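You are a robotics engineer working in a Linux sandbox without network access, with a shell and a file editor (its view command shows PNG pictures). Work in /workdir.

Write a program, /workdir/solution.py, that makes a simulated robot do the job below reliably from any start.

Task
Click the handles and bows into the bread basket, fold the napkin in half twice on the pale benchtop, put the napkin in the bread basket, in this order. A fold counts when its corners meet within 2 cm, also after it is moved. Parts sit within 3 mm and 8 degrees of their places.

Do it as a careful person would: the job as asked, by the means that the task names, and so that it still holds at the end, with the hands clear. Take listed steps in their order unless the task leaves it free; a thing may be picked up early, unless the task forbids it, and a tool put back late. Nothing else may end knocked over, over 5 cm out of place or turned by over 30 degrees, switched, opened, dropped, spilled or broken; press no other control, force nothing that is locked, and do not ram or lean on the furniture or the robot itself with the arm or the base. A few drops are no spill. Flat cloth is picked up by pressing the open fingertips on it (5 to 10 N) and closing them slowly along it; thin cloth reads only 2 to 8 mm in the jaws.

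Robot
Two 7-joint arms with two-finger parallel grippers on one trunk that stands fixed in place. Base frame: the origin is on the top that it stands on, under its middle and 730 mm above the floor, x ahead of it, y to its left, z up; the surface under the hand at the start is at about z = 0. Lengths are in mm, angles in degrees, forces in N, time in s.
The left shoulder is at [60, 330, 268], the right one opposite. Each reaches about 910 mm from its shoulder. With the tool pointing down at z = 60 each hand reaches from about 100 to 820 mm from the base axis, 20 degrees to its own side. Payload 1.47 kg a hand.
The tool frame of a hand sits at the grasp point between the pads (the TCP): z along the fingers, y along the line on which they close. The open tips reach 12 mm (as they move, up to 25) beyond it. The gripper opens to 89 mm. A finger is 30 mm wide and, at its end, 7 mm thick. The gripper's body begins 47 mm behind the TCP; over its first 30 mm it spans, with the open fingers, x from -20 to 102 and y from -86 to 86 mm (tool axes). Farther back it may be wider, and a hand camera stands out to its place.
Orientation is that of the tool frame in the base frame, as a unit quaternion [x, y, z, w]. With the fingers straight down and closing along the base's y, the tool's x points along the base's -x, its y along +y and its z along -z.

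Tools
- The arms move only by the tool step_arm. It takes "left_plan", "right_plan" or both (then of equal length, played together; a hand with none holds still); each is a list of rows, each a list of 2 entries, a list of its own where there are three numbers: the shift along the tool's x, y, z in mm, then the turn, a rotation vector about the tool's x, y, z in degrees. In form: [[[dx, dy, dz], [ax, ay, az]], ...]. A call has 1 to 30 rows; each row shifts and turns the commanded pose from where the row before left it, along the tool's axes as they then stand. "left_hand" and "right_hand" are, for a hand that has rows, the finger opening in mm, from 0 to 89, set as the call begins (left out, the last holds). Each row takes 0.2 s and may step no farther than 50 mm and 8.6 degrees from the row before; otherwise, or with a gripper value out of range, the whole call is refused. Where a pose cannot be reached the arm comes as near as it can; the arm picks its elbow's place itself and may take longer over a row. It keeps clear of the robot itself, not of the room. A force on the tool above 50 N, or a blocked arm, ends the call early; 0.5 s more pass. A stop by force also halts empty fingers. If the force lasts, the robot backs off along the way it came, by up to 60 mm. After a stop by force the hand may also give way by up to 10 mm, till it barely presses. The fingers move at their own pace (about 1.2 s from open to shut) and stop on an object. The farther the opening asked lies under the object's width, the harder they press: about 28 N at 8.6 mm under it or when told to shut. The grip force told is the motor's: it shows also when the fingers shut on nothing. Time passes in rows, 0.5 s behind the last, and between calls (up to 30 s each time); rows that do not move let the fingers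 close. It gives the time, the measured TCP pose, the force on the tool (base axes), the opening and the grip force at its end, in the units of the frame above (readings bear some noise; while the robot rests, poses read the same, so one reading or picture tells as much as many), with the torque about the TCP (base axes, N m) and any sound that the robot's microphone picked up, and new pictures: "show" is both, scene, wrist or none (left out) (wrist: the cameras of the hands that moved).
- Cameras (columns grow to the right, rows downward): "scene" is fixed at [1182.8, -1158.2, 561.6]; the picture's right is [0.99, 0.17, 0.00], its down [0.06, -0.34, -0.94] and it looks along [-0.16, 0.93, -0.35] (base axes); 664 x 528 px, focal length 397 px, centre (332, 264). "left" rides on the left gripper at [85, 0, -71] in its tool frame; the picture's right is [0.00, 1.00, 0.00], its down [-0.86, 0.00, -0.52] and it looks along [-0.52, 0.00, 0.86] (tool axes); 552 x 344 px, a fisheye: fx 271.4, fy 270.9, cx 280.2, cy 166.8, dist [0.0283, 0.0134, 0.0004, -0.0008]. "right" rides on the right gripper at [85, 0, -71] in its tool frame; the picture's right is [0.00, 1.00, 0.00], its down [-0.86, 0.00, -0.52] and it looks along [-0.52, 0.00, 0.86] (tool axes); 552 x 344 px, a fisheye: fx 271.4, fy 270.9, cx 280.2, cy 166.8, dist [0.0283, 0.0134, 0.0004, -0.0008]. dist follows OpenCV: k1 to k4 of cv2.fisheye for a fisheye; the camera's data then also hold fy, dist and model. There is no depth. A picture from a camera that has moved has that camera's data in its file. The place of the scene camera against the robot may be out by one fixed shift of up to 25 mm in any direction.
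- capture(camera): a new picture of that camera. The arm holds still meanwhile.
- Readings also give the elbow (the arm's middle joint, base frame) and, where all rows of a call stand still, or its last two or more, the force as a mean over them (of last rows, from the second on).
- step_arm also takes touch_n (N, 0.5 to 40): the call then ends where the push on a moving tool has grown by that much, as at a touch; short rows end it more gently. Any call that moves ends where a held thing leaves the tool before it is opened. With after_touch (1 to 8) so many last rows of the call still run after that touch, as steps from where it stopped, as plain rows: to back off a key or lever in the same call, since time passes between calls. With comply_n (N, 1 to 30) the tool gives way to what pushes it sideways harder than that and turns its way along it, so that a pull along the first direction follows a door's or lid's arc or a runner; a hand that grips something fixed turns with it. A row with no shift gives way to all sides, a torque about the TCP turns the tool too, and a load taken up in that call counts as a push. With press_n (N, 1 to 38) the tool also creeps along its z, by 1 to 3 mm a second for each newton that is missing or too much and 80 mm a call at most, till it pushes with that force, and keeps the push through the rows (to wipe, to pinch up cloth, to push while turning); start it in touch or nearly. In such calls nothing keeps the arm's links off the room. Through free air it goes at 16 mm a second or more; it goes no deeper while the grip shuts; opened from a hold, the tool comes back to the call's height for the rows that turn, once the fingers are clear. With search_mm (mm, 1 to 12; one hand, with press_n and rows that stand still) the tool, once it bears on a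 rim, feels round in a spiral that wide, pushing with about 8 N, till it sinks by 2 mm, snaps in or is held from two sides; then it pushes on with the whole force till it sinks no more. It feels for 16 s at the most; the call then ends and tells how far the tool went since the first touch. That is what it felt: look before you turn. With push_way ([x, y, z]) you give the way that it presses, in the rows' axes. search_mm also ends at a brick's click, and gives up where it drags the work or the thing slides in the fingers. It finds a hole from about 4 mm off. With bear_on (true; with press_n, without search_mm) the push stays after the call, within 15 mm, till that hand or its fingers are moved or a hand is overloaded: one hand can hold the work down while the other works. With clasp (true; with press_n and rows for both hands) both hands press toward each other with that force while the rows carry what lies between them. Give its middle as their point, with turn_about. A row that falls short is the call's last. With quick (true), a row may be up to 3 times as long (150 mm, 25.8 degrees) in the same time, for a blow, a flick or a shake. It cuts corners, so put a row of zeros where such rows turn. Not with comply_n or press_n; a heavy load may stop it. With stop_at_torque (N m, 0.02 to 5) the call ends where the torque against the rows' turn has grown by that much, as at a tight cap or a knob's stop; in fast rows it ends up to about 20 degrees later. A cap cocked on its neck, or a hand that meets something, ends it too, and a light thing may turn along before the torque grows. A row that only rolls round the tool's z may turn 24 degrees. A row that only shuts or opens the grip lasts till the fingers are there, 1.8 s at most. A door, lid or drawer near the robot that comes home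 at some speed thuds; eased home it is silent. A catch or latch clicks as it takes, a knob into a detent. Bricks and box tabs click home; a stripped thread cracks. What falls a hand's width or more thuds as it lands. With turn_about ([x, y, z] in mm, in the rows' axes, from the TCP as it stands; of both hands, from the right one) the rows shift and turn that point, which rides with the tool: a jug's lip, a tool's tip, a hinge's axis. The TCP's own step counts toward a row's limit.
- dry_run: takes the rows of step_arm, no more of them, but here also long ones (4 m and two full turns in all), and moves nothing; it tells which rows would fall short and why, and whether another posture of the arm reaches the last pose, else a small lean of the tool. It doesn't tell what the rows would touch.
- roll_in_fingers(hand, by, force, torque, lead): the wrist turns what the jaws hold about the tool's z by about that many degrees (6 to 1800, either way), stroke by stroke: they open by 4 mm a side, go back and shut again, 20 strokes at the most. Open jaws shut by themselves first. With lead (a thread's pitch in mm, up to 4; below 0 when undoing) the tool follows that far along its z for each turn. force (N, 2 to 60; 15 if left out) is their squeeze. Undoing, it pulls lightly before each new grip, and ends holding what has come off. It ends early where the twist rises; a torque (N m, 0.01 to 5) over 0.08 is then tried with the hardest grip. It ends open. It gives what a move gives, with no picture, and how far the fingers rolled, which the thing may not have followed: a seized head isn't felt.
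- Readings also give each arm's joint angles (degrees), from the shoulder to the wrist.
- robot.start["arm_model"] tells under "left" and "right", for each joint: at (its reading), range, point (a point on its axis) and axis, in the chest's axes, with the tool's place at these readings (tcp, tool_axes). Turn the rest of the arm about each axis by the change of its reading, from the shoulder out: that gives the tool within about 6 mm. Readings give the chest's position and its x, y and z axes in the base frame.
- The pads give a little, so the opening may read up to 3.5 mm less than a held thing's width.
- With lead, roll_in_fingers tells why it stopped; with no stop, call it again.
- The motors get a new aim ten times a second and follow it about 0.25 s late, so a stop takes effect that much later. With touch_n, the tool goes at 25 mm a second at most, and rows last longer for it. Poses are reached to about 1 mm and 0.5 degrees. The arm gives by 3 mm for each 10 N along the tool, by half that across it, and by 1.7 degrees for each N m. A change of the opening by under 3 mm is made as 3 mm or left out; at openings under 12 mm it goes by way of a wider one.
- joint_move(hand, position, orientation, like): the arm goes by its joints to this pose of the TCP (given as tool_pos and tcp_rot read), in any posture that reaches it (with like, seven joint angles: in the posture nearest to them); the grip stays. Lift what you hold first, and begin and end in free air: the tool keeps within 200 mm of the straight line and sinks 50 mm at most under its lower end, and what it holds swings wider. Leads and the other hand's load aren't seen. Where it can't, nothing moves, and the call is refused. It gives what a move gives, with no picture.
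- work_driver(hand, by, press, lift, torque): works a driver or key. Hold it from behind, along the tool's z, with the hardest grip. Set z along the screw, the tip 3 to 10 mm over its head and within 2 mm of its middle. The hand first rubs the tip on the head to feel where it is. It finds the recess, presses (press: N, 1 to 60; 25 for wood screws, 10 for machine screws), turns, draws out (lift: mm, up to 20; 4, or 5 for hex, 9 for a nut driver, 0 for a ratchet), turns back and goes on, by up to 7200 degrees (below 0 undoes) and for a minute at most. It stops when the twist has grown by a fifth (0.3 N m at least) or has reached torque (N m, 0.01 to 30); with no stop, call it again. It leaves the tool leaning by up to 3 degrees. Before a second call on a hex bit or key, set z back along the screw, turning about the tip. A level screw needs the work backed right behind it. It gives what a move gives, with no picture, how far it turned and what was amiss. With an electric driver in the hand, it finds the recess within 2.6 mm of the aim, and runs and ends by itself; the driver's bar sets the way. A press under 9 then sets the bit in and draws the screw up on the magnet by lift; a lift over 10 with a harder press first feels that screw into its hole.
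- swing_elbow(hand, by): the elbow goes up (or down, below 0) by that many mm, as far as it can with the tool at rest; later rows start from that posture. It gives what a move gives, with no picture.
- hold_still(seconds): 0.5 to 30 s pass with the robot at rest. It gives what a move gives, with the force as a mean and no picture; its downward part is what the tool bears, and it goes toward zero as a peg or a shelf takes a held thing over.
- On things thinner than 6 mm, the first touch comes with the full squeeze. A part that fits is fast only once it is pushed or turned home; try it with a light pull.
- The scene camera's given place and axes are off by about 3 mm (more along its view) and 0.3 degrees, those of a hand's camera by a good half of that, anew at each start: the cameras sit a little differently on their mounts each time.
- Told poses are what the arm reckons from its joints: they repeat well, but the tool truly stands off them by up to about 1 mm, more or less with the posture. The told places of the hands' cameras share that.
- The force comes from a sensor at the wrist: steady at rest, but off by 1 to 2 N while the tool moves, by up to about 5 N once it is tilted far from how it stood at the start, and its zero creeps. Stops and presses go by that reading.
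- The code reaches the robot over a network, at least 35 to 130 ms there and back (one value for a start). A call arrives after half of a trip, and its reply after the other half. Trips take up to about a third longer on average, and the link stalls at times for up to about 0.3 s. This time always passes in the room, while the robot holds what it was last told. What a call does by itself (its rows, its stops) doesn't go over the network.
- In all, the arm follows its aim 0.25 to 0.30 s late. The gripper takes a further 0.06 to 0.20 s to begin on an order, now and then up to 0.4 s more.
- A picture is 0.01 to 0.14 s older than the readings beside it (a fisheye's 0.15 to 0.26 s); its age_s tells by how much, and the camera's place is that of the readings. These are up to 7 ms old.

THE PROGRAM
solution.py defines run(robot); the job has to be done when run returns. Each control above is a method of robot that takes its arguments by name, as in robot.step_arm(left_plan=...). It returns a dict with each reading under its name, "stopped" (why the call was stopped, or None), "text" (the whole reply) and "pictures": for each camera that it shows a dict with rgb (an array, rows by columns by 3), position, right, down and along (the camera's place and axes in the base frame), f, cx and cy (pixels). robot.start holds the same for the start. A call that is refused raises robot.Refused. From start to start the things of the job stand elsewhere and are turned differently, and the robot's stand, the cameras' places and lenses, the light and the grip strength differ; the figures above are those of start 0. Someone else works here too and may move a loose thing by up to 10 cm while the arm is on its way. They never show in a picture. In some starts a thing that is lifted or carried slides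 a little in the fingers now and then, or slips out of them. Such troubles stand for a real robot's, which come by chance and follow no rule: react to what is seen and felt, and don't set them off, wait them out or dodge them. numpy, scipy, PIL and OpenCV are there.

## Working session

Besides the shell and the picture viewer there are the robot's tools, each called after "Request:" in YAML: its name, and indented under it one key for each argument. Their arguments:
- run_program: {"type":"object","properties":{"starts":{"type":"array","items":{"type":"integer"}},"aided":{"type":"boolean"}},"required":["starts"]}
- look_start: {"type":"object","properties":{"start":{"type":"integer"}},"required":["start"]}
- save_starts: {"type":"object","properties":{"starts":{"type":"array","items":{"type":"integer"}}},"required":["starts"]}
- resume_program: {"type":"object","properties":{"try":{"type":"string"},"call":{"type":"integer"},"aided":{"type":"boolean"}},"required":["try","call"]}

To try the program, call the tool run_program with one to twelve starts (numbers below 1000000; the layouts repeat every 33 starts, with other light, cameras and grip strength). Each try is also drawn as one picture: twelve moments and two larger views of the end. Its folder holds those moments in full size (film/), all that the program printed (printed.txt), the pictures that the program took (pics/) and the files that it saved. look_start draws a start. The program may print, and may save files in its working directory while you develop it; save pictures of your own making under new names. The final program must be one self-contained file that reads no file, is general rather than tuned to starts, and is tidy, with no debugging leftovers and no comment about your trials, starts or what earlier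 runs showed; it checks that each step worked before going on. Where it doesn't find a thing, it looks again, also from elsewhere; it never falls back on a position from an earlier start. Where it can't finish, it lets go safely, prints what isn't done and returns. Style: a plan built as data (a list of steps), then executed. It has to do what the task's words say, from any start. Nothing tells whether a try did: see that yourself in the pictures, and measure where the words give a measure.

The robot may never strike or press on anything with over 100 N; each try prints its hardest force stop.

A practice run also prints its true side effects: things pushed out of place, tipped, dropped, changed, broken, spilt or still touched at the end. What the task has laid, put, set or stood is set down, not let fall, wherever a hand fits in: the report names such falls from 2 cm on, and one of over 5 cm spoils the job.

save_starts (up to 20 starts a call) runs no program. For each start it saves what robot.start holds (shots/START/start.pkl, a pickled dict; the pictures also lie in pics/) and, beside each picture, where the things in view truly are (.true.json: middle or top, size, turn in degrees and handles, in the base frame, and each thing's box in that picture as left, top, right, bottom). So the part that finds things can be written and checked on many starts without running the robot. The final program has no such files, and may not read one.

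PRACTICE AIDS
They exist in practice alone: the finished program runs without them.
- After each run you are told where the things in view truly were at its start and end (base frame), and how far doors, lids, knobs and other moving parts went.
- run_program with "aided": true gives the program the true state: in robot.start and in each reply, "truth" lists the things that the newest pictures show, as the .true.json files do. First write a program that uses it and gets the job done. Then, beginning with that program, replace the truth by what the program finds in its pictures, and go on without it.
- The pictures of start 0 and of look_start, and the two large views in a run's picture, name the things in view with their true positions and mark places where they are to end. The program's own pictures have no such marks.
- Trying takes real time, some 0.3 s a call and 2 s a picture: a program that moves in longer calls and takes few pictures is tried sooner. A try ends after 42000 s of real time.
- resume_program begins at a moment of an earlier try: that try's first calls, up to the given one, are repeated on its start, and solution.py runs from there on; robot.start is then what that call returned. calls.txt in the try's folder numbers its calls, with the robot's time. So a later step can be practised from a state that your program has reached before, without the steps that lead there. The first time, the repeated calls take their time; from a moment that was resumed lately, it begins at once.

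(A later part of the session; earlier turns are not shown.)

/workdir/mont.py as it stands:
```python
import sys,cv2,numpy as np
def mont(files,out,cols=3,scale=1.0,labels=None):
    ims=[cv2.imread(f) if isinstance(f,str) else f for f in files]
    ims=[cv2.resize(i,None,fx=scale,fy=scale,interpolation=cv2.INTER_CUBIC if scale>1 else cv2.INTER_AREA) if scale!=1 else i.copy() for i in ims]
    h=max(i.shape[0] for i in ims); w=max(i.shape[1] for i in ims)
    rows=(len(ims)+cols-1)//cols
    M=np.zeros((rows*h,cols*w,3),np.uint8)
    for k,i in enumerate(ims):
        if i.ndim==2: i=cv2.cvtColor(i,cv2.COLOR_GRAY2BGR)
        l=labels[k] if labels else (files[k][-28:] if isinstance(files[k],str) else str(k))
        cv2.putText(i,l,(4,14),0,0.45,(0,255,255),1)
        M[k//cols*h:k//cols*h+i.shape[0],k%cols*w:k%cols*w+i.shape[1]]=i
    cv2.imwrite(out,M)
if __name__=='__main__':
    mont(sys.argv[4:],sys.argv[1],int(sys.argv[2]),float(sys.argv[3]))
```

Request:
run_program:
  starts: [0]
  aided: true

```text
start 0: the program ran to its end; ended at 25 s after 23 calls; force stops 0; side effects: none; picture: runs/004_start0/film.png
truly, at the start (base frame, mm): rope handle middle [727.0, -399.0, 44.0], turned 127.0 degrees; rope handle middle [697.0, -359.0, 44.0], turned 127.0 degrees; twine bow middle [600.0, -175.0, 10.0], turned -1.0 degrees; twine bow middle [540.0, -291.0, 14.0], turned -55.0 degrees; twine bow middle [633.0, -356.0, 19.0], turned -54.0 degrees; napkin middle [361.0, -149.0, 13.0], its own corners [[512.0, -134.0, 2.0], [431.0, -145.0, 1.0], [192.0, -148.0, 1.0], [344.0, -217.0, 1.0]], 29% lying open; pale benchtop top [276.0, -247.0, 0.0], turned 135.0 degrees; bread basket top [187.0, 103.0, 5.0], turned 135.0 degrees; handle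 board middle [661.0, -311.0, 11.0], turned 127.0 degrees; wound flower pot middle [283.0, -657.0, 38.0], turned 135.0 degrees; bread basket middle [187.0, 103.0, 23.0], turned 135.0 degrees
truly, at the end (base frame, mm): rope handle middle [727.0, -399.0, 44.0], turned 127.0 degrees; rope handle middle [697.0, -359.0, 44.0], turned 127.0 degrees; twine bow middle [600.0, -175.0, 10.0], turned -1.0 degrees; twine bow middle [540.0, -291.0, 14.0], turned -55.0 degrees; twine bow middle [633.0, -356.0, 19.0], turned -54.0 degrees; napkin middle [361.0, -149.0, 13.0], its own corners [[512.0, -134.0, 2.0], [431.0, -145.0, 1.0], [192.0, -148.0, 1.0], [344.0, -217.0, 1.0]], 29% lying open; pale benchtop top [276.0, -247.0, 0.0], turned 135.0 degrees; bread basket top [187.0, 103.0, 5.0], turned 135.0 degrees; bread basket middle [187.0, 103.0, 23.0], turned 135.0 degrees; handle board middle [661.0, -311.0, 11.0], turned 127.0 degrees; wound flower pot middle [283.0, -657.0, 38.0], turned 135.0 degrees; winder base middle [-184.0, -191.0, 37.0], turned 135.0 degrees
lt': 90, 'foot_top_z': [8.0, 29.0]}, {'name': 'napkin', 'centre': [361.0, -149.0, 13.0], 'corners': [[473.0, -71.0, 7.0], [192.0, -148.0, 1.0], [242.0, -231.0, 7.0], [512.0, -134.0, 2.0]], 'top_z': 44.0, 'own_corners': [[512.0, -134.0, 2.0], [431.0, -145.0, 1.0], [192.0, -148.0, 1.0], [344.0, -217.0, 1.0]], 'lies_open': 0.29}, {'name': 'pale benchtop', 'top': [276.0, -247.0, 0.0], 'size': [1230.0, 800.0], 'yaw': 135.0}, {'name': 'bread basket', 'top': [187.0, 103.0, 5.0], 'size': [220.0, 220.0], 'yaw': 135.0}, {'name': 'handle board', 'centre': [661.0, -311.0, 11.0], 'size': [260.0, 120.0, 22.0], 'yaw': 127.0, 'tilt': 0, 'foot_top_z': [0.0, 22.0]}, {'name': 'wound flower pot', 'centre': [283.0, -657.0, 38.0],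 'size': [108.0, 105.0, 75.0], 'yaw': 135.0, 'tilt': 0, 'foot_top_z': [0.0, 75.0]}, {'name': 'bread basket', 'centre': [187.0, 103.0, 23.0], 'size': [250.0, 250.0, 46.0], 'yaw': 135.0, 'tilt': 0, 'foot_top_z': [0.0, 46.0]}]
right [ 648.46291425 -281.49224012  179.18204139] -> [648.4, -282.0, 178.4] None [-153.7, -61.3, 119.3, 48.2, 48.2, 111.2, 175.2]
dict_keys(['stopped', 'text', 'taken', 'truth', 'pictures'])
taken
right [ 611.57509671 -175.           83.67224468] -> [612.1, -176.1, 84.9] None [-123.3, -57.9, 115.8, 84.1, 50.7, 82.6, 167.0]
right [ 551.57509671 -291.           87.67224468] -> [550.9, -289.1, 87.0] None [-117.8, -50.2, 108.4, 106.9, 47.8, 75.0, 152.3]
right [ 644.57509671 -356.           92.67224468] -> [644.6, -356.5, 92.5] None [-142.2, -59.9, 115.1, 79.3, 49.0, 84.2, 151.4]
right [ 676.78110628 -332.16862179  140.17626256] -> [664.9, -339.0, 121.3] None [-131.3, -88.3, 77.2, 85.3, 87.2, 101.5, 175.5]
right [ 626.22918743 -335.44813259  145.31904665] -> [626.0, -336.6, 145.0] None [-124.3, -84.7, 76.5, 98.4, 86.4, 101.9, 99.5]
right [ 450. -400.  300.] -> [450.1, -397.6, 300.5] None [-118.6, -79.2, 52.3, 114.6, 61.5, 117.9, 115.9]
left [198.56599573  91.43400427 267.56387671] -> [198.5, 91.8, 266.9] None [36.1, -17.8, 17.1, 126.5, 8.1, 96.7, -174.6]
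left [272.76857842  17.23142158 123.07043401] -> [273.5, 17.2, 123.8] None [35.6, -0.3, 19.2, 134.0, 2.2, 57.4, -171.6]
left [272.76857842 177.23142158 123.07043401] -> [272.3, 177.2, 122.4] None [65.5, -26.8, -29.1, 156.6, -15.6, 59.2, -175.4]
left [122.88097692   7.11902308 120.3917853 ] -> [164.4, 54.5, 120.9] None [81.2, -11.1, -16.1, 145.7, 3.7, 62.1, -161.3]
left [ 345.04646291 -145.04646291  247.82107949] -> [164.8, 54.7, 120.9] None [81.1, -11.2, -16.1, 145.8, 3.7, 62.1, -161.4]
```

```bash
cd /workdir; ls runs/004_start0 runs/004_start0/pics; cat runs/004_start0/calls.txt | cut -c1-400
```

```text
runs/004_start0:
calls.txt
film
film.png
pics
printed.txt
solution.py

runs/004_start0/pics:
000_left.json
000_left.png
000_right.json
000_right.png
000_scene.json
000_scene.png
002_right.json
002_right.png
004_right.json
004_right.png
007_right.json
007_right.png
009_right.json
009_right.png
011_right.json
011_right.png
014_right.json
014_right.png
018_left.json
018_left.png
020_left.json
020_left.png
022_left.json
022_left.png
025_left.json
025_left.png
027_left.json
027_left.png
1 2.7 s step_arm
2 2.8 s capture
3 4.4 s step_arm
4 4.5 s capture
5 5.9 s step_arm
6 6.0 s capture
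7 7.5 s step_arm
8 7.6 s capture
9 10.3 s step_arm
10 10.4 s capture
11 12.8 s step_arm
12 12.8 s capture
13 15.7 s step_arm
14 18.1 s step_arm
15 18.2 s capture
16 20.0 s step_arm
17 20.0 s capture
18 21.7 s step_arm
19 21.8 s capture
20 23.6 s step_arm
21 23.6 s capture
22 24.5 s step_arm
23 24.5 s capture
```

View /workdir/runs/004_start0/film.png

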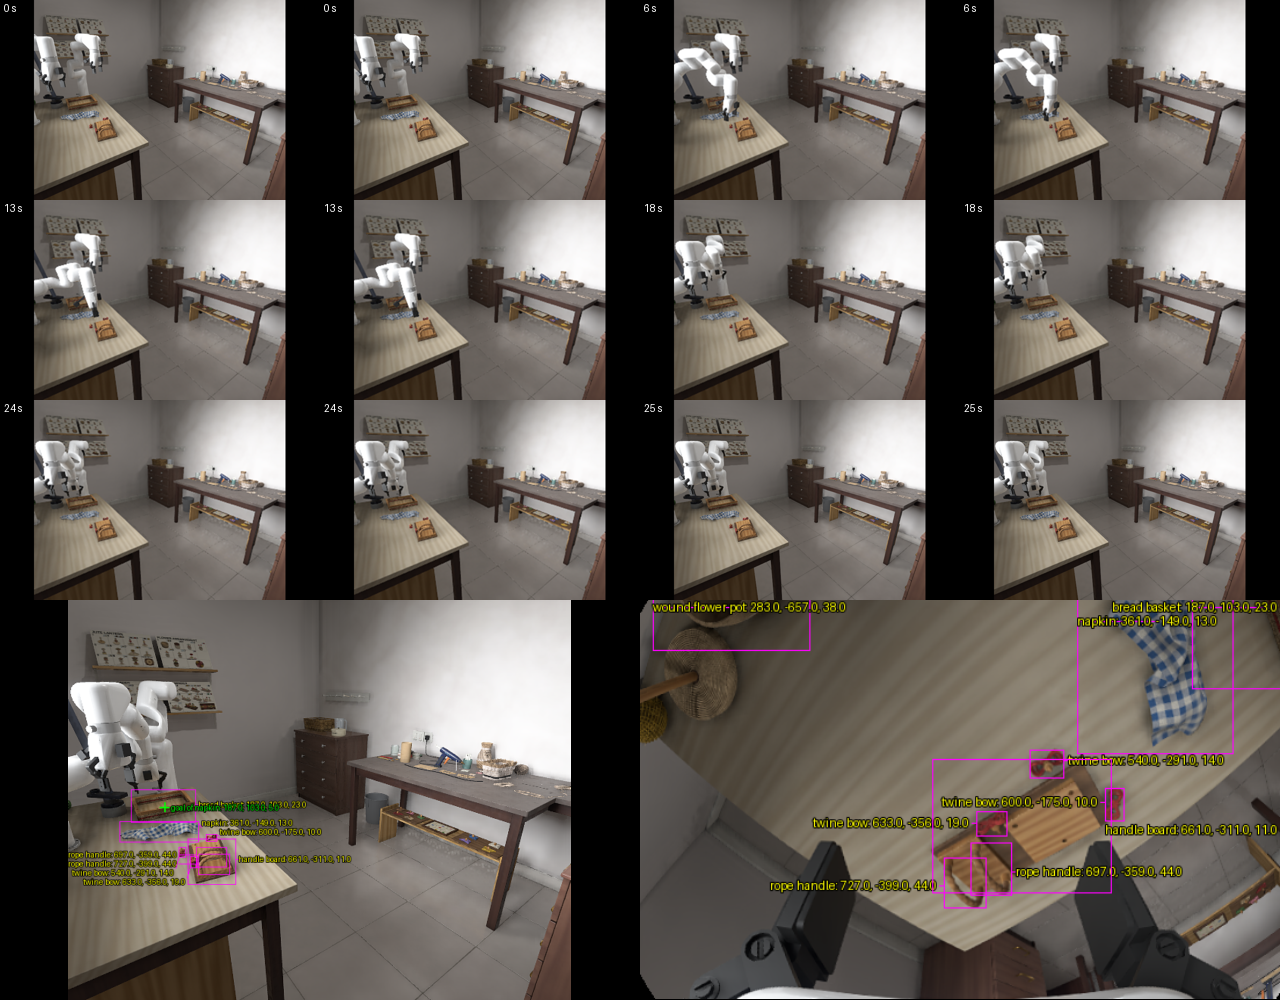

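```bash
cd /workdir; python3 mont.py v/a.png 2 1.7 runs/004_start0/pics/{002,004,007,009,011,014}_right.png;  python3 mont.py v/b.png 2 1.7 runs/004_start0/pics/{018,020,022,025}_left.png
```

```text
(no output)
```

View /workdir/v/a.png

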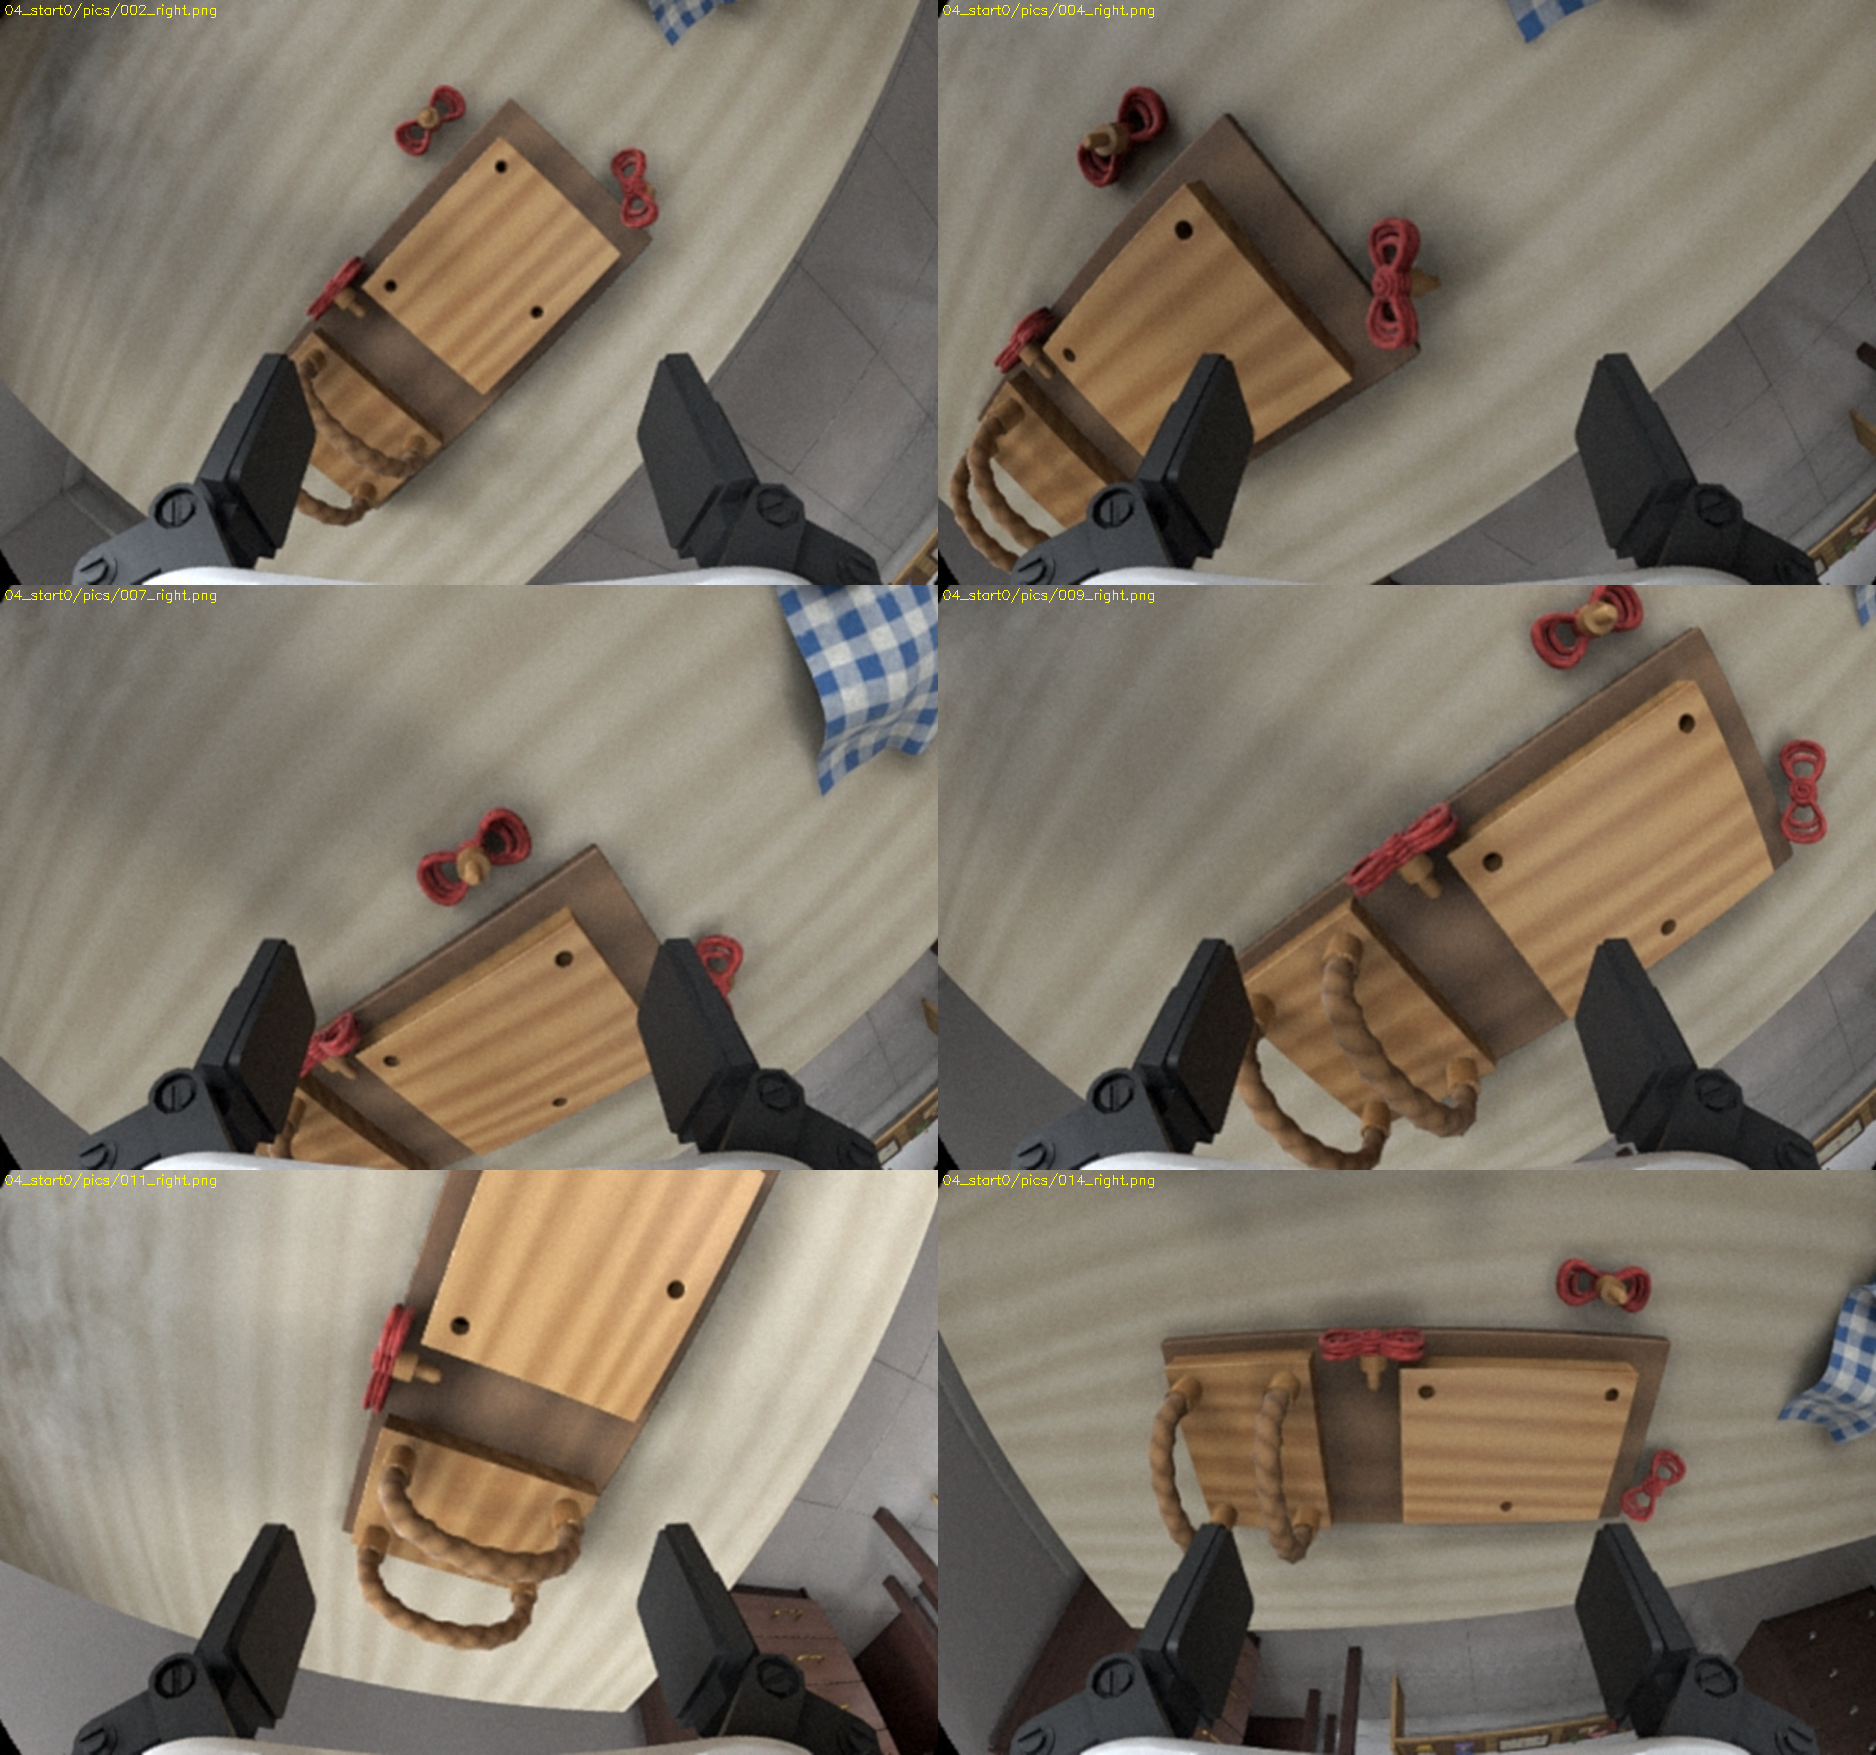

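View /workdir/v/b.png

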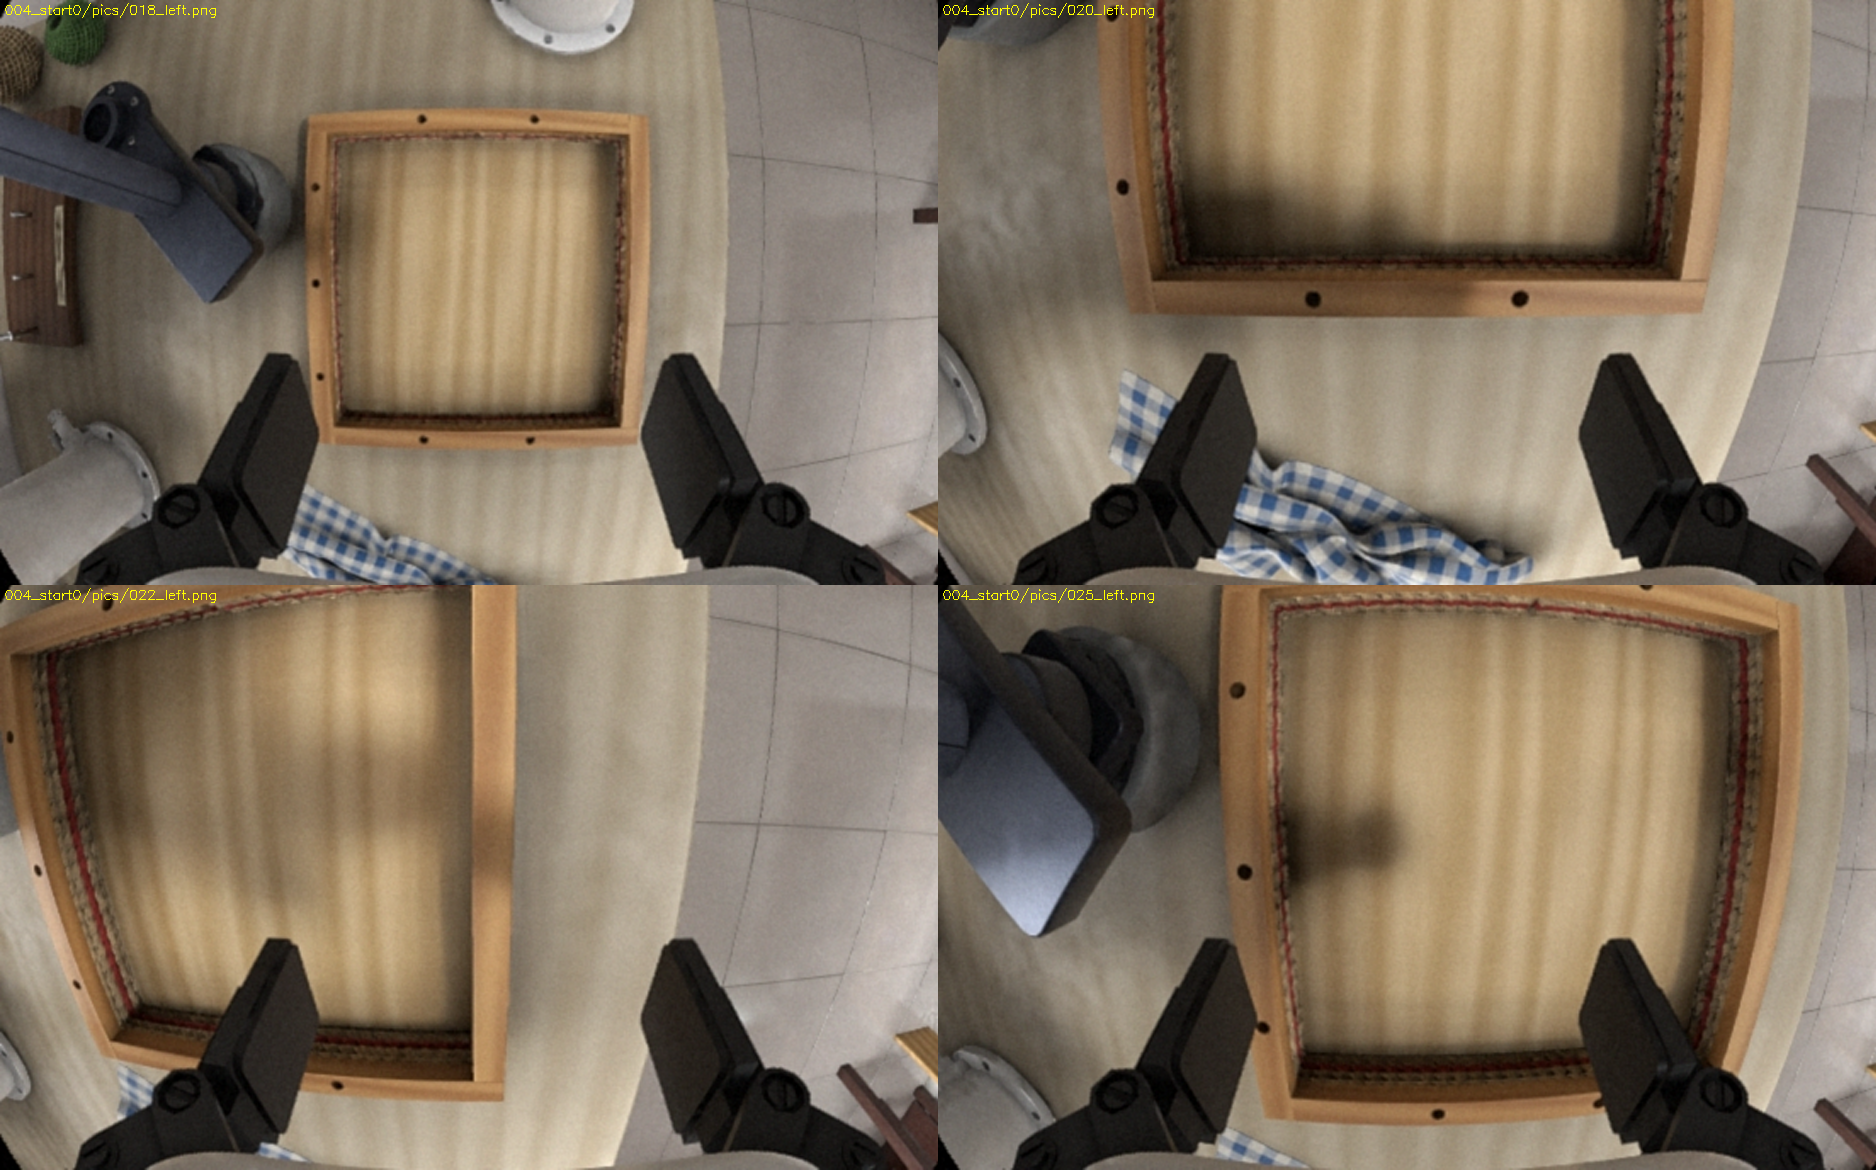

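```bash
cd /workdir; mkdir -p dev; cat > dev/lib0.py <<'E'
import numpy as np, pickle, cv2, time
from scipy.spatial.transform import Rotation as Rot
np.set_printoptions(precision=1,suppress=True,linewidth=160)
def down(yaw, lean=0, roll=0):
    # yaw: direction in which the camera looks; lean>0 : tool tip points toward yaw direction
    return Rot.from_euler('z', yaw, degrees=True)*Rot.from_euler('y', -lean, degrees=True)*Rot.from_euler('x', roll, degrees=True)*Rot.from_quat([0,1,0,0])
def rows_between(p0,R0,p,R,step=35,turn=8,n=None):
    rv=(R0.inv()*R).as_rotvec()
    n=n or max(1,int(np.ceil(max(np.linalg.norm(p-p0)/step,np.degrees(np.linalg.norm(rv))/turn))))
    rows=[]; Rc=R0
    for i in range(n):
        rows.append([[float(x) for x in Rc.inv().apply((p-p0)/n)],[float(x) for x in np.degrees(rv)/n]])
        Rc=Rc*Rot.from_rotvec(rv/n)
    return rows
Z=[[0,0,0],[0,0,0]]
class B:
    def __init__(s, robot):
        s.r=robot; s.last=robot.start; s.verbose=False
    def pose(s,h):
        return np.array(s.last[h+'_tool_pos']), Rot.from_quat(s.last[h+'_tcp_rot'])
    def say(s,h,tag=''):
        l=s.last
        print(tag,h,'t',l['t'],'pos',l[h+'_tool_pos'],'F',l[h+'_ft_force'],'open',l[h+'_opening'],'grip',l[h+'_gripper_force'],'stop',l['stopped'],'q',np.round(l[h+'_joint angles']).astype(int).tolist())
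        extra=[x for x in l['text'].split('\n') if not x.startswith(('left_','right_','t:','chest'))]
        if extra: print('    ',extra)
    def step(s,h,rows,hand=None,tag='',**kw):
        if hand is not None: kw[h+'_hand']=hand
        s.last=s.r.step_arm(**{h+'_plan':rows},**kw); s.say(h,tag); return s.last
    def go(s,h,p,R=None,hand=None,step=35,turn=8,still=1,**kw):
        p0,R0=s.pose(h)
        p=np.array(p,float); R=R0 if R is None else R
        rows=rows_between(p0,R0,p,R,step,turn)+[Z]*still
        while len(rows)>30:
            s.step(h,rows[:30],hand,tag='part',**kw); rows=rows[30:]
        return s.step(h,rows,hand,tag=f'go {p}',**kw)
    def by(s,h,d,**kw):
        return s.go(h,s.pose(h)[0]+np.array(d),**kw)
    def grip(s,h,w,**kw):
        return s.step(h,[Z],w,tag=f'grip {w}',**kw)
    def jm(s,h,p,R,like=None):
        kw={} if like is None else {'like':list(like)}
        try:
            s.last=s.r.joint_move(hand=h,position=[float(x) for x in p],orientation=[float(x) for x in R.as_quat()],**kw); s.say(h,f'jm {np.array(p)}')
            return True
        except s.r.Refused as e:
            print('jm refused',p,e); return False
    def cap(s,h):
        r=s.r.capture(camera=h); s.truth=r.get('truth'); return r['pictures'][h]
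    def lookpose(s,target,yaw,dist,elev=90):
        R=down(yaw,58.85-elev)
        along=R.apply([-0.517,0,0.856])
        c=np.array(target)-along*dist
        return c-R.apply([85,0,-71]),R
    def look(s,h,target,yaw,dist,elev=90):
        s.go(h,*s.lookpose(target,yaw,dist,elev)); return s.cap(h)
    def tr(s,name,cam='scene'):
        s.cap(cam)
        for t in s.truth:
            if name in t['name']: print('   TRUTH',{k:v for k,v in t.items() if k not in('size','box')})
E
cat > dev/e1.py <<'E'
def run(robot):
    b=B(robot)
    import os; print(os.getcwd(), os.listdir('.'))
    print(type(robot), [a for a in dir(robot) if not a.startswith('_')])
    # is the commanded pose kept between calls?
    b.step('right',[[[0,0,45],[0,0,0]]]*2)
    b.step('right',[Z]); b.step('right',[Z]); 
    print(robot.step_arm(right_plan=[Z,Z])['text'])
    b.go('left',[420,200,300],down(0))
    # fingertip depth against the opening
    b.go('right',[430,-450,60],down(0))
    for w in [89,70,55,45,30,20,10,0]:
        b.go('right',[430,-450,35],hand=w,still=6)
        b.go('right',[430,-450,0],step=2,touch_n=3)
        b.last=robot.hold_still(seconds=0.5); b.say('right','still')
    b.go('right',[430,-450,200],hand=89)
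    for h,p,R in [('right',[104,20,75],down(-135)),('right',[104,20,75],down(45)),('right',[104,20,75],down(135)),('right',[104,20,75],down(-45)),('left',[104,20,75],down(-135)),('left',[104,20,75],down(45)),('left',[104,20,75],down(135)),('left',[104,20,75],down(-45))]:
        p0,R0=b.pose(h)
        rows=rows_between(p0,R0,np.array(p)+[0,0,100],R,n=1)+[[[0,0,100],[0,0,0]]]
        r=robot.dry_run(**{h+'_plan':rows}); print(h,p,R.as_rotvec(degrees=True),r)
E
cat > mk.sh <<'E'
#!/bin/bash
cd /workdir; cat "$@" > solution.py; python3 -m py_compile solution.py
E
chmod +x mk.sh; ./mk.sh dev/lib0.py dev/e1.py
```

```text
(no output)
```

Request:
run_program:
  starts: [0]

```text
start 0: the program ran to its end; ended at 53 s after 39 calls; force stops 0; side effects: none; picture: runs/005_start0/film.png
truly, at the start (base frame, mm): rope handle middle [727.0, -399.0, 44.0], turned 127.0 degrees; rope handle middle [697.0, -359.0, 44.0], turned 127.0 degrees; twine bow middle [600.0, -175.0, 10.0], turned -1.0 degrees; twine bow middle [540.0, -291.0, 14.0], turned -55.0 degrees; twine bow middle [633.0, -356.0, 19.0], turned -54.0 degrees; napkin middle [361.0, -149.0, 13.0], its own corners [[512.0, -134.0, 2.0], [431.0, -145.0, 1.0], [192.0, -148.0, 1.0], [344.0, -217.0, 1.0]], 29% lying open; pale benchtop top [276.0, -247.0, 0.0], turned 135.0 degrees; bread basket top [187.0, 103.0, 5.0], turned 135.0 degrees; handle board middle [661.0, -311.0, 11.0], turned 127.0 degrees; wound flower pot middle [283.0, -657.0, 38.0], turned 135.0 degrees; bread basket middle [187.0, 103.0, 23.0], turned 135.0 degrees
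truly, at the end (base frame, mm): rope handle middle [727.0, -399.0, 44.0], turned 127.0 degrees; rope handle middle [697.0, -359.0, 44.0], turned 127.0 degrees; twine bow middle [600.0, -175.0, 10.0], turned -1.0 degrees; twine bow middle [540.0, -291.0, 14.0], turned -55.0 degrees; twine bow middle [633.0, -356.0, 19.0], turned -54.0 degrees; napkin middle [361.0, -149.0, 13.0], its own corners [[512.0, -134.0, 2.0], [431.0, -145.0, 1.0], [192.0, -148.0, 1.0], [344.0, -217.0, 1.0]], 29% lying open; pale benchtop top [276.0, -247.0, 0.0], turned 135.0 degrees; bread basket top [187.0, 103.0, 5.0], turned 135.0 degrees; wound flower pot middle [283.0, -657.0, 38.0], turned 135.0 degrees; handle board middle [661.0, -311.0, 11.0], turned 127.0 degrees; lantern foot middle [389.0, -764.0, 83.0], turned 135.0 degrees; bread basket middle [187.0, 103.0, 23.0], turned 135.0 degrees
F [-0.4, 0.3, 0.5] open 0.0 grip 22.5 stop stopped in row 8 (right hand): the force on the tool changed by as much as was asked; the commanded pose now lies on the row's line, as far along as the tool got q [-52, 11, 32, 146, -14, 26, 172]
     ["right joints allow a turn about the tool's z of: [10.0, -360.0]", "stopped in row 8 (right hand): the force on the tool changed by as much as was asked; the commanded pose now lies on the row's line, as far along as the tool got"]
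still right t 51.0 pos [430.4, -449.3, 24.6] F [-0.2, 0.3, 0.3] open 0.0 grip 22.4 stop None q [-52, 11, 32, 146, -14, 26, 172]
go [ 430. -450.  200.] right t 53.0 pos [429.2, -450.2, 199.8] F [-0.4, -0.1, 0.0] open 88.8 grip 0.0 stop None q [-51, -16, 32, 136, 10, 58, 154]
     ["right joints allow a turn about the tool's z of: [60.0, -340.0]"]
right [104, 20, 75] [166.3  68.9   0. ] {'stopped': None, 'text': "right hand would fall short: row 1, 2 (row 1: the arm would meet the robot's body; short by 358.0 mm and 84.0 degrees; another posture of the arm reaches the last pose)", 'right hand would fall short': "row 1, 2 (row 1: the arm would meet the robot's body; short by 358.0 mm and 84.0 degrees; another posture of the arm reaches the last pose)", 'pictures': {}}
right [104, 20, 75] [  68.9 -166.3   -0. ] {'stopped': None, 'text': 'every row is in reach', 'every row is in reach': '', 'pictures': {}}
right [104, 20, 75] [166.3 -68.9  -0. ] {'stopped': None, 'text': 'every row is in reach', 'every row is in reach': '', 'pictures': {}}
right [104, 20, 75] [ 68.9 166.3   0. ] {'stopped': None, 'text': "right hand would fall short: row 1, 2 (row 1: the arm would meet the robot's body; short by 283.0 mm and 23.0 degrees; another posture of the arm reaches the last pose)", 'right hand would fall short': "row 1, 2 (row 1: the arm would meet the robot's body; short by 283.0 mm and 23.0 degrees; another posture of the arm reaches the last pose)", 'pictures': {}}
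left [104, 20, 75] [166.3  68.9   0. ] {'stopped': None, 'text': 'every row is in reach', 'every row is in reach': '', 'pictures': {}}
left [104, 20, 75] [  68.9 -166.3   -0. ] {'stopped': None, 'text': 'every row is in reach', 'every row is in reach': '', 'pictures': {}}
left [104, 20, 75] [166.3 -68.9  -0. ] {'stopped': None, 'text': 'every row is in reach', 'every row is in reach': '', 'pictures': {}}
left [104, 20, 75] [ 68.9 166.3   0. ] {'stopped': None, 'text': 'every row is in reach', 'every row is in reach': '', 'pictures': {}}
```

```bash
cd /workdir; head -75 runs/005_start0/printed.txt | grep -v "^     \[" | cut -c1-220
```

```text
/workdir/runs/005_start0 ['.link', 'solution.py', 'printed.txt', 'pics']
<class '__main__.Robot'> ['Refused', 'start']
 right t 1.0 pos [440.5, -398.9, 233.6] F [-0.2, 0.1, -0.3] open 88.8 grip 0.0 stop None q [-62, -24, 46, 132, 18, 66, 154]
 right t 1.9 pos [440.4, -399.0, 233.9] F [-0.2, 0.1, 0.0] open 88.8 grip 0.0 stop None q [-62, -24, 46, 132, 18, 66, 154]
 right t 2.7 pos [440.4, -399.0, 233.9] F [-0.1, 0.1, -0.1] open 88.8 grip 0.0 stop None q [-62, -24, 46, 132, 18, 66, 154]
t: 3.7
left_tool_pos: [462.4, 18.5, 353.2]
left_tcp_rot: [0.0, 1.0, 0.0, 0.0]
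left_ft_force: [0.0, 0.0, -0.1]
left_mean force: [-0.07, 0.02, 0.02]
left_moment: [0.01, -0.01, -0.01]
left_opening: 88.8
left_gripper_force: 0.1
left_joint angles: [27.2, 6.5, 11.4, 88.8, -1.3, 84.9, -141.3]
left_elbow: [130.0, 282.0, 552.9]
right_tool_pos: [440.4, -399.0, 233.9]
right_tcp_rot: [-0.002, 1.0, -0.001, 0.0]
right_ft_force: [-0.2, 0.1, -0.1]
right_mean force: [-0.17, 0.04, -0.08]
right_moment: [-0.01, -0.03, 0.0]
right_opening: 88.8
right_gripper_force: 0.0
right_joint angles: [-61.6, -23.8, 45.8, 131.9, 18.4, 66.3, 153.9]
right_elbow: [53.0, -236.8, 551.1]
right joints allow a turn about the tool's z of: [60.0, -350.0]
chest position: [-0.0, 0.1, 267.8]
chest axes: [[1.0, 0.0, 0.0], [0.0, 1.0, 0.0], [0.0, 0.0, 1.0]]
go [420. 200. 300.] left t 5.7 pos [419.2, 199.6, 299.3] F [0.0, -0.2, 0.3] open 88.8 grip 0.0 stop None q [19, -19, 1, 124, 0, 75, -160]
go [ 430. -450.   60.] right t 7.8 pos [429.6, -450.1, 60.4] F [0.0, 0.0, 0.1] open 88.8 grip 0.0 stop None q [-70, 5, 51, 145, -7, 32, 167]
go [ 430. -450.   35.] right t 9.8 pos [430.5, -450.1, 35.0] F [-0.1, 0.0, -0.1] open 88.8 grip 0.1 stop None q [-67, 11, 47, 145, -17, 28, 175]
go [ 430. -450.    0.] right t 13.2 pos [430.3, -449.9, 12.6] F [0.1, 0.4, 1.1] open 88.8 grip 0.1 stop stopped in row 14 (right hand): the force on the tool changed by as much as was asked; the commanded pose now lies o
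still right t 14.2 pos [430.3, -450.0, 12.6] F [-0.1, 0.2, 0.7] open 88.8 grip 0.0 stop None q [-54, 14, 33, 145, -19, 24, 176]
go [ 430. -450.   35.] right t 16.2 pos [430.0, -449.9, 34.2] F [0.0, 0.0, 0.0] open 69.9 grip 0.1 stop None q [-56, 9, 36, 146, -12, 27, 171]
go [ 430. -450.    0.] right t 18.9 pos [430.4, -449.9, 18.9] F [-0.1, 0.4, 0.7] open 69.9 grip 0.1 stop stopped in row 11 (right hand): the force on the tool changed by as much as was asked; the commanded pose now lies 
still right t 20.0 pos [430.3, -449.9, 18.9] F [0.1, 0.1, 0.3] open 69.9 grip 0.1 stop None q [-54, 12, 34, 146, -16, 25, 174]
go [ 430. -450.   35.] right t 22.0 pos [429.9, -450.0, 34.7] F [0.2, -0.2, -0.2] open 54.8 grip 0.0 stop None q [-55, 9, 36, 146, -12, 27, 171]
go [ 430. -450.    0.] right t 24.3 pos [429.9, -450.1, 22.1] F [0.1, 0.1, 0.3] open 54.8 grip 0.1 stop stopped in row 9 (right hand): the force on the tool changed by as much as was asked; the commanded pose now lies on
still right t 25.3 pos [429.8, -450.2, 22.1] F [0.0, 0.0, 0.3] open 54.8 grip 0.1 stop None q [-54, 12, 34, 146, -15, 25, 173]
go [ 430. -450.   35.] right t 27.4 pos [430.1, -449.9, 35.2] F [0.0, -0.1, 0.0] open 44.7 grip 0.1 stop None q [-55, 9, 36, 146, -11, 27, 170]
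go [ 430. -450.    0.] right t 29.4 pos [430.0, -449.7, 23.7] F [0.0, -0.2, 0.4] open 44.7 grip 0.0 stop stopped in row 8 (right hand): the force on the tool changed by as much as was asked; the commanded pose now lies o
still right t 30.5 pos [429.9, -449.6, 23.6] F [0.0, 0.0, 0.2] open 44.7 grip 0.1 stop None q [-54, 11, 34, 146, -14, 26, 173]
go [ 430. -450.   35.] right t 32.5 pos [430.0, -450.8, 34.9] F [0.0, -0.1, 0.0] open 30.0 grip 0.0 stop None q [-54, 9, 35, 146, -11, 27, 170]
go [ 430. -450.    0.] right t 34.6 pos [430.2, -450.6, 25.0] F [-0.3, 0.3, 0.4] open 30.0 grip 0.0 stop stopped in row 7 (right hand): the force on the tool changed by as much as was asked; the commanded pose now lies o
still right t 35.6 pos [430.2, -450.6, 25.0] F [-0.2, 0.1, 0.1] open 30.0 grip 0.2 stop None q [-53, 11, 33, 146, -14, 26, 172]
go [ 430. -450.   35.] right t 37.7 pos [429.7, -449.5, 34.5] F [-0.1, 0.1, -0.3] open 19.9 grip 0.1 stop None q [-54, 9, 35, 146, -11, 27, 170]
go [ 430. -450.    0.] right t 39.7 pos [430.0, -449.6, 25.4] F [-0.4, 0.3, 0.5] open 19.9 grip 0.0 stop stopped in row 7 (right hand): the force on the tool changed by as much as was asked; the commanded pose now lies o
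still right t 40.8 pos [430.0, -449.6, 25.4] F [-0.1, 0.0, 0.3] open 19.9 grip 0.0 stop None q [-53, 11, 33, 146, -14, 26, 172]
go [ 430. -450.   35.] right t 42.8 pos [429.7, -449.6, 34.8] F [-0.2, 0.0, -0.3] open 10.1 grip 0.0 stop None q [-54, 9, 34, 146, -11, 27, 170]
go [ 430. -450.    0.] right t 44.8 pos [429.7, -450.6, 25.3] F [-0.4, 0.0, 0.4] open 10.1 grip 0.1 stop stopped in row 7 (right hand): the force on the tool changed by as much as was asked; the commanded pose now lies o
still right t 45.8 pos [429.8, -450.6, 25.3] F [-0.3, 0.1, 0.1] open 10.1 grip 0.1 stop None q [-53, 11, 33, 146, -13, 26, 172]
go [ 430. -450.   35.] right t 47.8 pos [429.5, -449.3, 34.3] F [-0.1, -0.1, -0.2] open 0.0 grip 22.6 stop None q [-53, 9, 34, 146, -11, 27, 170]
go [ 430. -450.    0.] right t 49.9 pos [430.4, -449.2, 24.6] F [-0.4, 0.3, 0.5] open 0.0 grip 22.5 stop stopped in row 8 (right hand): the force on the tool changed by as much as was asked; the commanded pose now lies o
still right t 51.0 pos [430.4, -449.3, 24.6] F [-0.2, 0.3, 0.3] open 0.0 grip 22.4 stop None q [-52, 11, 32, 146, -14, 26, 172]
go [ 430. -450.  200.] right t 53.0 pos [429.2, -450.2, 199.8] F [-0.4, -0.1, 0.0] open 88.8 grip 0.0 stop None q [-51, -16, 32, 136, 10, 58, 154]
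```

```bash
cd /workdir; python3 - <<'E'
s=open('dev/lib0.py').read()
s=s.replace("if not x.startswith(('left_','right_','t:','chest'))]","if not x.startswith(('left_','right_','t:','chest')) and 'joints allow' not in x and x!=l['stopped']]")
s=s.replace("'stop',l['stopped'],","'M',l[h+'_moment'],'stop',(l['stopped'] or '')[:150],")
open('dev/lib0.py','w').write(s)
E
cat > dev/e2.py <<'E'
def run(robot):
    b=B(robot); h='right'
    b.go('left',[400,400,300],down(0))
    b.go(h,[697,-359,140],down(37),hand=36); b.cap(h)
    b.go(h,[697,-359,80],step=15)
    b.grip(h,0); b.cap(h)
    b.go(h,[697,-359,100],step=3)
    b.go(h,[697,-359,200]); b.cap(h); b.tr('handle',h)
    b.go(h,[270.1,19.9,200],down(45))
    b.go(h,[270.1,19.9,122],down(45)); b.cap(h); b.tr('handle',h)
    b.go(h,[270.1,19.9,95],step=1,touch_n=4)
    b.step(h,[Z,Z],press_n=30,search_mm=5)
    b.cap(h); b.tr('handle',h)
    b.by(h,[0,0,6],step=1,touch_n=4)
    b.grip(h,36)
    b.by(h,[0,0,80]); b.cap(h); b.tr('handle',h)
    # bow lying upside down
    b.go(h,[540,-291,150],down(35))
    b.go(h,[540,-291,50],down(35),hand=62); b.cap(h)
    b.go(h,[540,-291,25],step=5); b.grip(h,30); b.cap(h)
    b.by(h,[0,0,100]); b.cap(h); b.tr('bow',h)
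E
./mk.sh dev/lib0.py dev/e2.py
```

```text
(no output)
```

Request:
run_program:
  starts: [0]
  aided: true

```text
start 0: the program ran to its end; ended at 44 s after 32 calls; force stops 0; side effects: bb bow1 is still touched; picture: runs/006_start0/film.png
truly, at the start (base frame, mm): rope handle middle [727.0, -399.0, 44.0], turned 127.0 degrees; rope handle middle [697.0, -359.0, 44.0], turned 127.0 degrees; twine bow middle [600.0, -175.0, 10.0], turned -1.0 degrees; twine bow middle [540.0, -291.0, 14.0], turned -55.0 degrees; twine bow middle [633.0, -356.0, 19.0], turned -54.0 degrees; napkin middle [361.0, -149.0, 13.0], its own corners [[512.0, -134.0, 2.0], [431.0, -145.0, 1.0], [192.0, -148.0, 1.0], [344.0, -217.0, 1.0]], 29% lying open; pale benchtop top [276.0, -247.0, 0.0], turned 135.0 degrees; bread basket top [187.0, 103.0, 5.0], turned 135.0 degrees; handle board middle [661.0, -311.0, 11.0], turned 127.0 degrees; wound flower pot middle [283.0, -657.0, 38.0], turned 135.0 degrees; bread basket middle [187.0, 103.0, 23.0], turned 135.0 degrees
truly, at the end (base frame, mm): rope handle middle [727.0, -399.0, 44.0], turned 127.0 degrees; rope handle middle [270.0, 18.0, 69.0], turned 135.0 degrees; twine bow middle [600.0, -175.0, 10.0], turned -1.0 degrees; twine bow middle [541.0, -291.0, 113.0], turned -55.0 degrees; twine bow middle [633.0, -356.0, 19.0], turned -54.0 degrees; napkin middle [361.0, -149.0, 13.0], its own corners [[512.0, -134.0, 2.0], [431.0, -145.0, 1.0], [192.0, -148.0, 1.0], [344.0, -217.0, 1.0]], 29% lying open; pale benchtop top [276.0, -247.0, 0.0], turned 135.0 degrees; bread basket top [187.0, 102.0, 5.0], turned 135.0 degrees; handle board middle [661.0, -311.0, 11.0], turned 127.0 degrees
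ne, as far along as  q [-30, -32, 86, 136, 41, 53, 163]
 right t 28.1 pos [269.5, 17.9, 105.3] F [-1.0, -0.3, 2.9] open 10.7 grip 27.9 M [-0.02, 0.02, -0.02] stop stopped in row 2 (right hand): it sank and bears again, or is held from two sides; the commanded pose is now the measured one q [-32, -32, 89, 137, 42, 52, 162]
     ['the right tool went since the first touch: [-1.6, -3.0, -9.9]']
   TRUTH {'name': 'rope handle', 'centre': [727.0, -399.0, 44.0], 'yaw': 127.0, 'tilt': 0, 'foot_top_z': [11.0, 76.0]}
   TRUTH {'name': 'rope handle', 'centre': [270.0, 18.0, 69.0], 'yaw': 135.0, 'tilt': 1, 'foot_top_z': [36.0, 102.0]}
go [269.5  17.9 111.3] right t 30.3 pos [270.1, 18.3, 111.0] F [0.2, -0.1, 0.0] open 10.7 grip 28.0 M [0.0, -0.02, -0.02] stop  q [-31, -32, 87, 137, 41, 53, 163]
grip 36 right t 31.7 pos [270.1, 18.3, 111.0] F [0.0, -0.1, 0.0] open 35.7 grip 0.1 M [0.0, 0.0, -0.01] stop  q [-31, -32, 87, 137, 41, 53, 163]
go [270.1  18.3 191. ] right t 33.1 pos [269.4, 17.6, 190.9] F [-0.1, 0.0, -0.2] open 35.7 grip 0.0 M [0.0, -0.01, -0.01] stop  q [-21, -35, 71, 131, 36, 67, 165]
   TRUTH {'name': 'rope handle', 'centre': [727.0, -399.0, 44.0], 'yaw': 127.0, 'tilt': 0, 'foot_top_z': [11.0, 76.0]}
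   TRUTH {'name': 'rope handle', 'centre': [270.0, 18.0, 69.0], 'yaw': 135.0, 'tilt': 0, 'foot_top_z': [36.0, 102.0]}
go [ 540. -291.  150.] right t 36.4 pos [540.5, -290.5, 148.9] F [-0.2, 0.0, -0.1] open 35.7 grip 0.0 M [0.0, -0.02, 0.0] stop  q [-56, 17, 63, 120, -18, 53, 163]
go [ 540. -291.   50.] right t 37.9 pos [539.9, -291.5, 50.1] F [0.1, -0.1, 0.2] open 61.5 grip 0.1 M [0.02, 0.01, -0.01] stop  q [-38, 25, 44, 125, -28, 40, 170]
go [ 540. -291.   25.] right t 39.9 pos [539.9, -290.6, 24.4] F [0.0, 0.1, -0.2] open 61.5 grip 0.0 M [-0.01, 0.01, 0.0] stop  q [-30, 27, 35, 125, -27, 36, 169]
grip 30 right t 42.0 pos [540.3, -290.5, 25.4] F [-0.5, 0.0, 2.6] open 38.4 grip 22.3 M [0.01, 0.03, -0.01] stop  q [-30, 27, 35, 125, -27, 36, 169]
go [ 540.3 -290.5  125.4] right t 43.5 pos [540.4, -290.7, 124.9] F [0.1, 0.2, -0.3] open 38.4 grip 21.8 M [-0.03, 0.01, 0.0] stop  q [-35, 13, 41, 123, -12, 48, 159]
   TRUTH {'name': 'twine bow', 'centre': [600.0, -175.0, 10.0], 'yaw': -1.0, 'tilt': 52, 'foot_top_z': [-13.0, 33.0]}
   TRUTH {'name': 'twine bow', 'centre': [541.0, -291.0, 113.0], 'yaw': -55.0, 'tilt': 180, 'foot_top_z': [99.0, 126.0]}
   TRUTH {'name': 'twine bow', 'centre': [633.0, -356.0, 19.0], 'yaw': -54.0, 'tilt': 90, 'foot_top_z': [8.0, 29.0]}
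```

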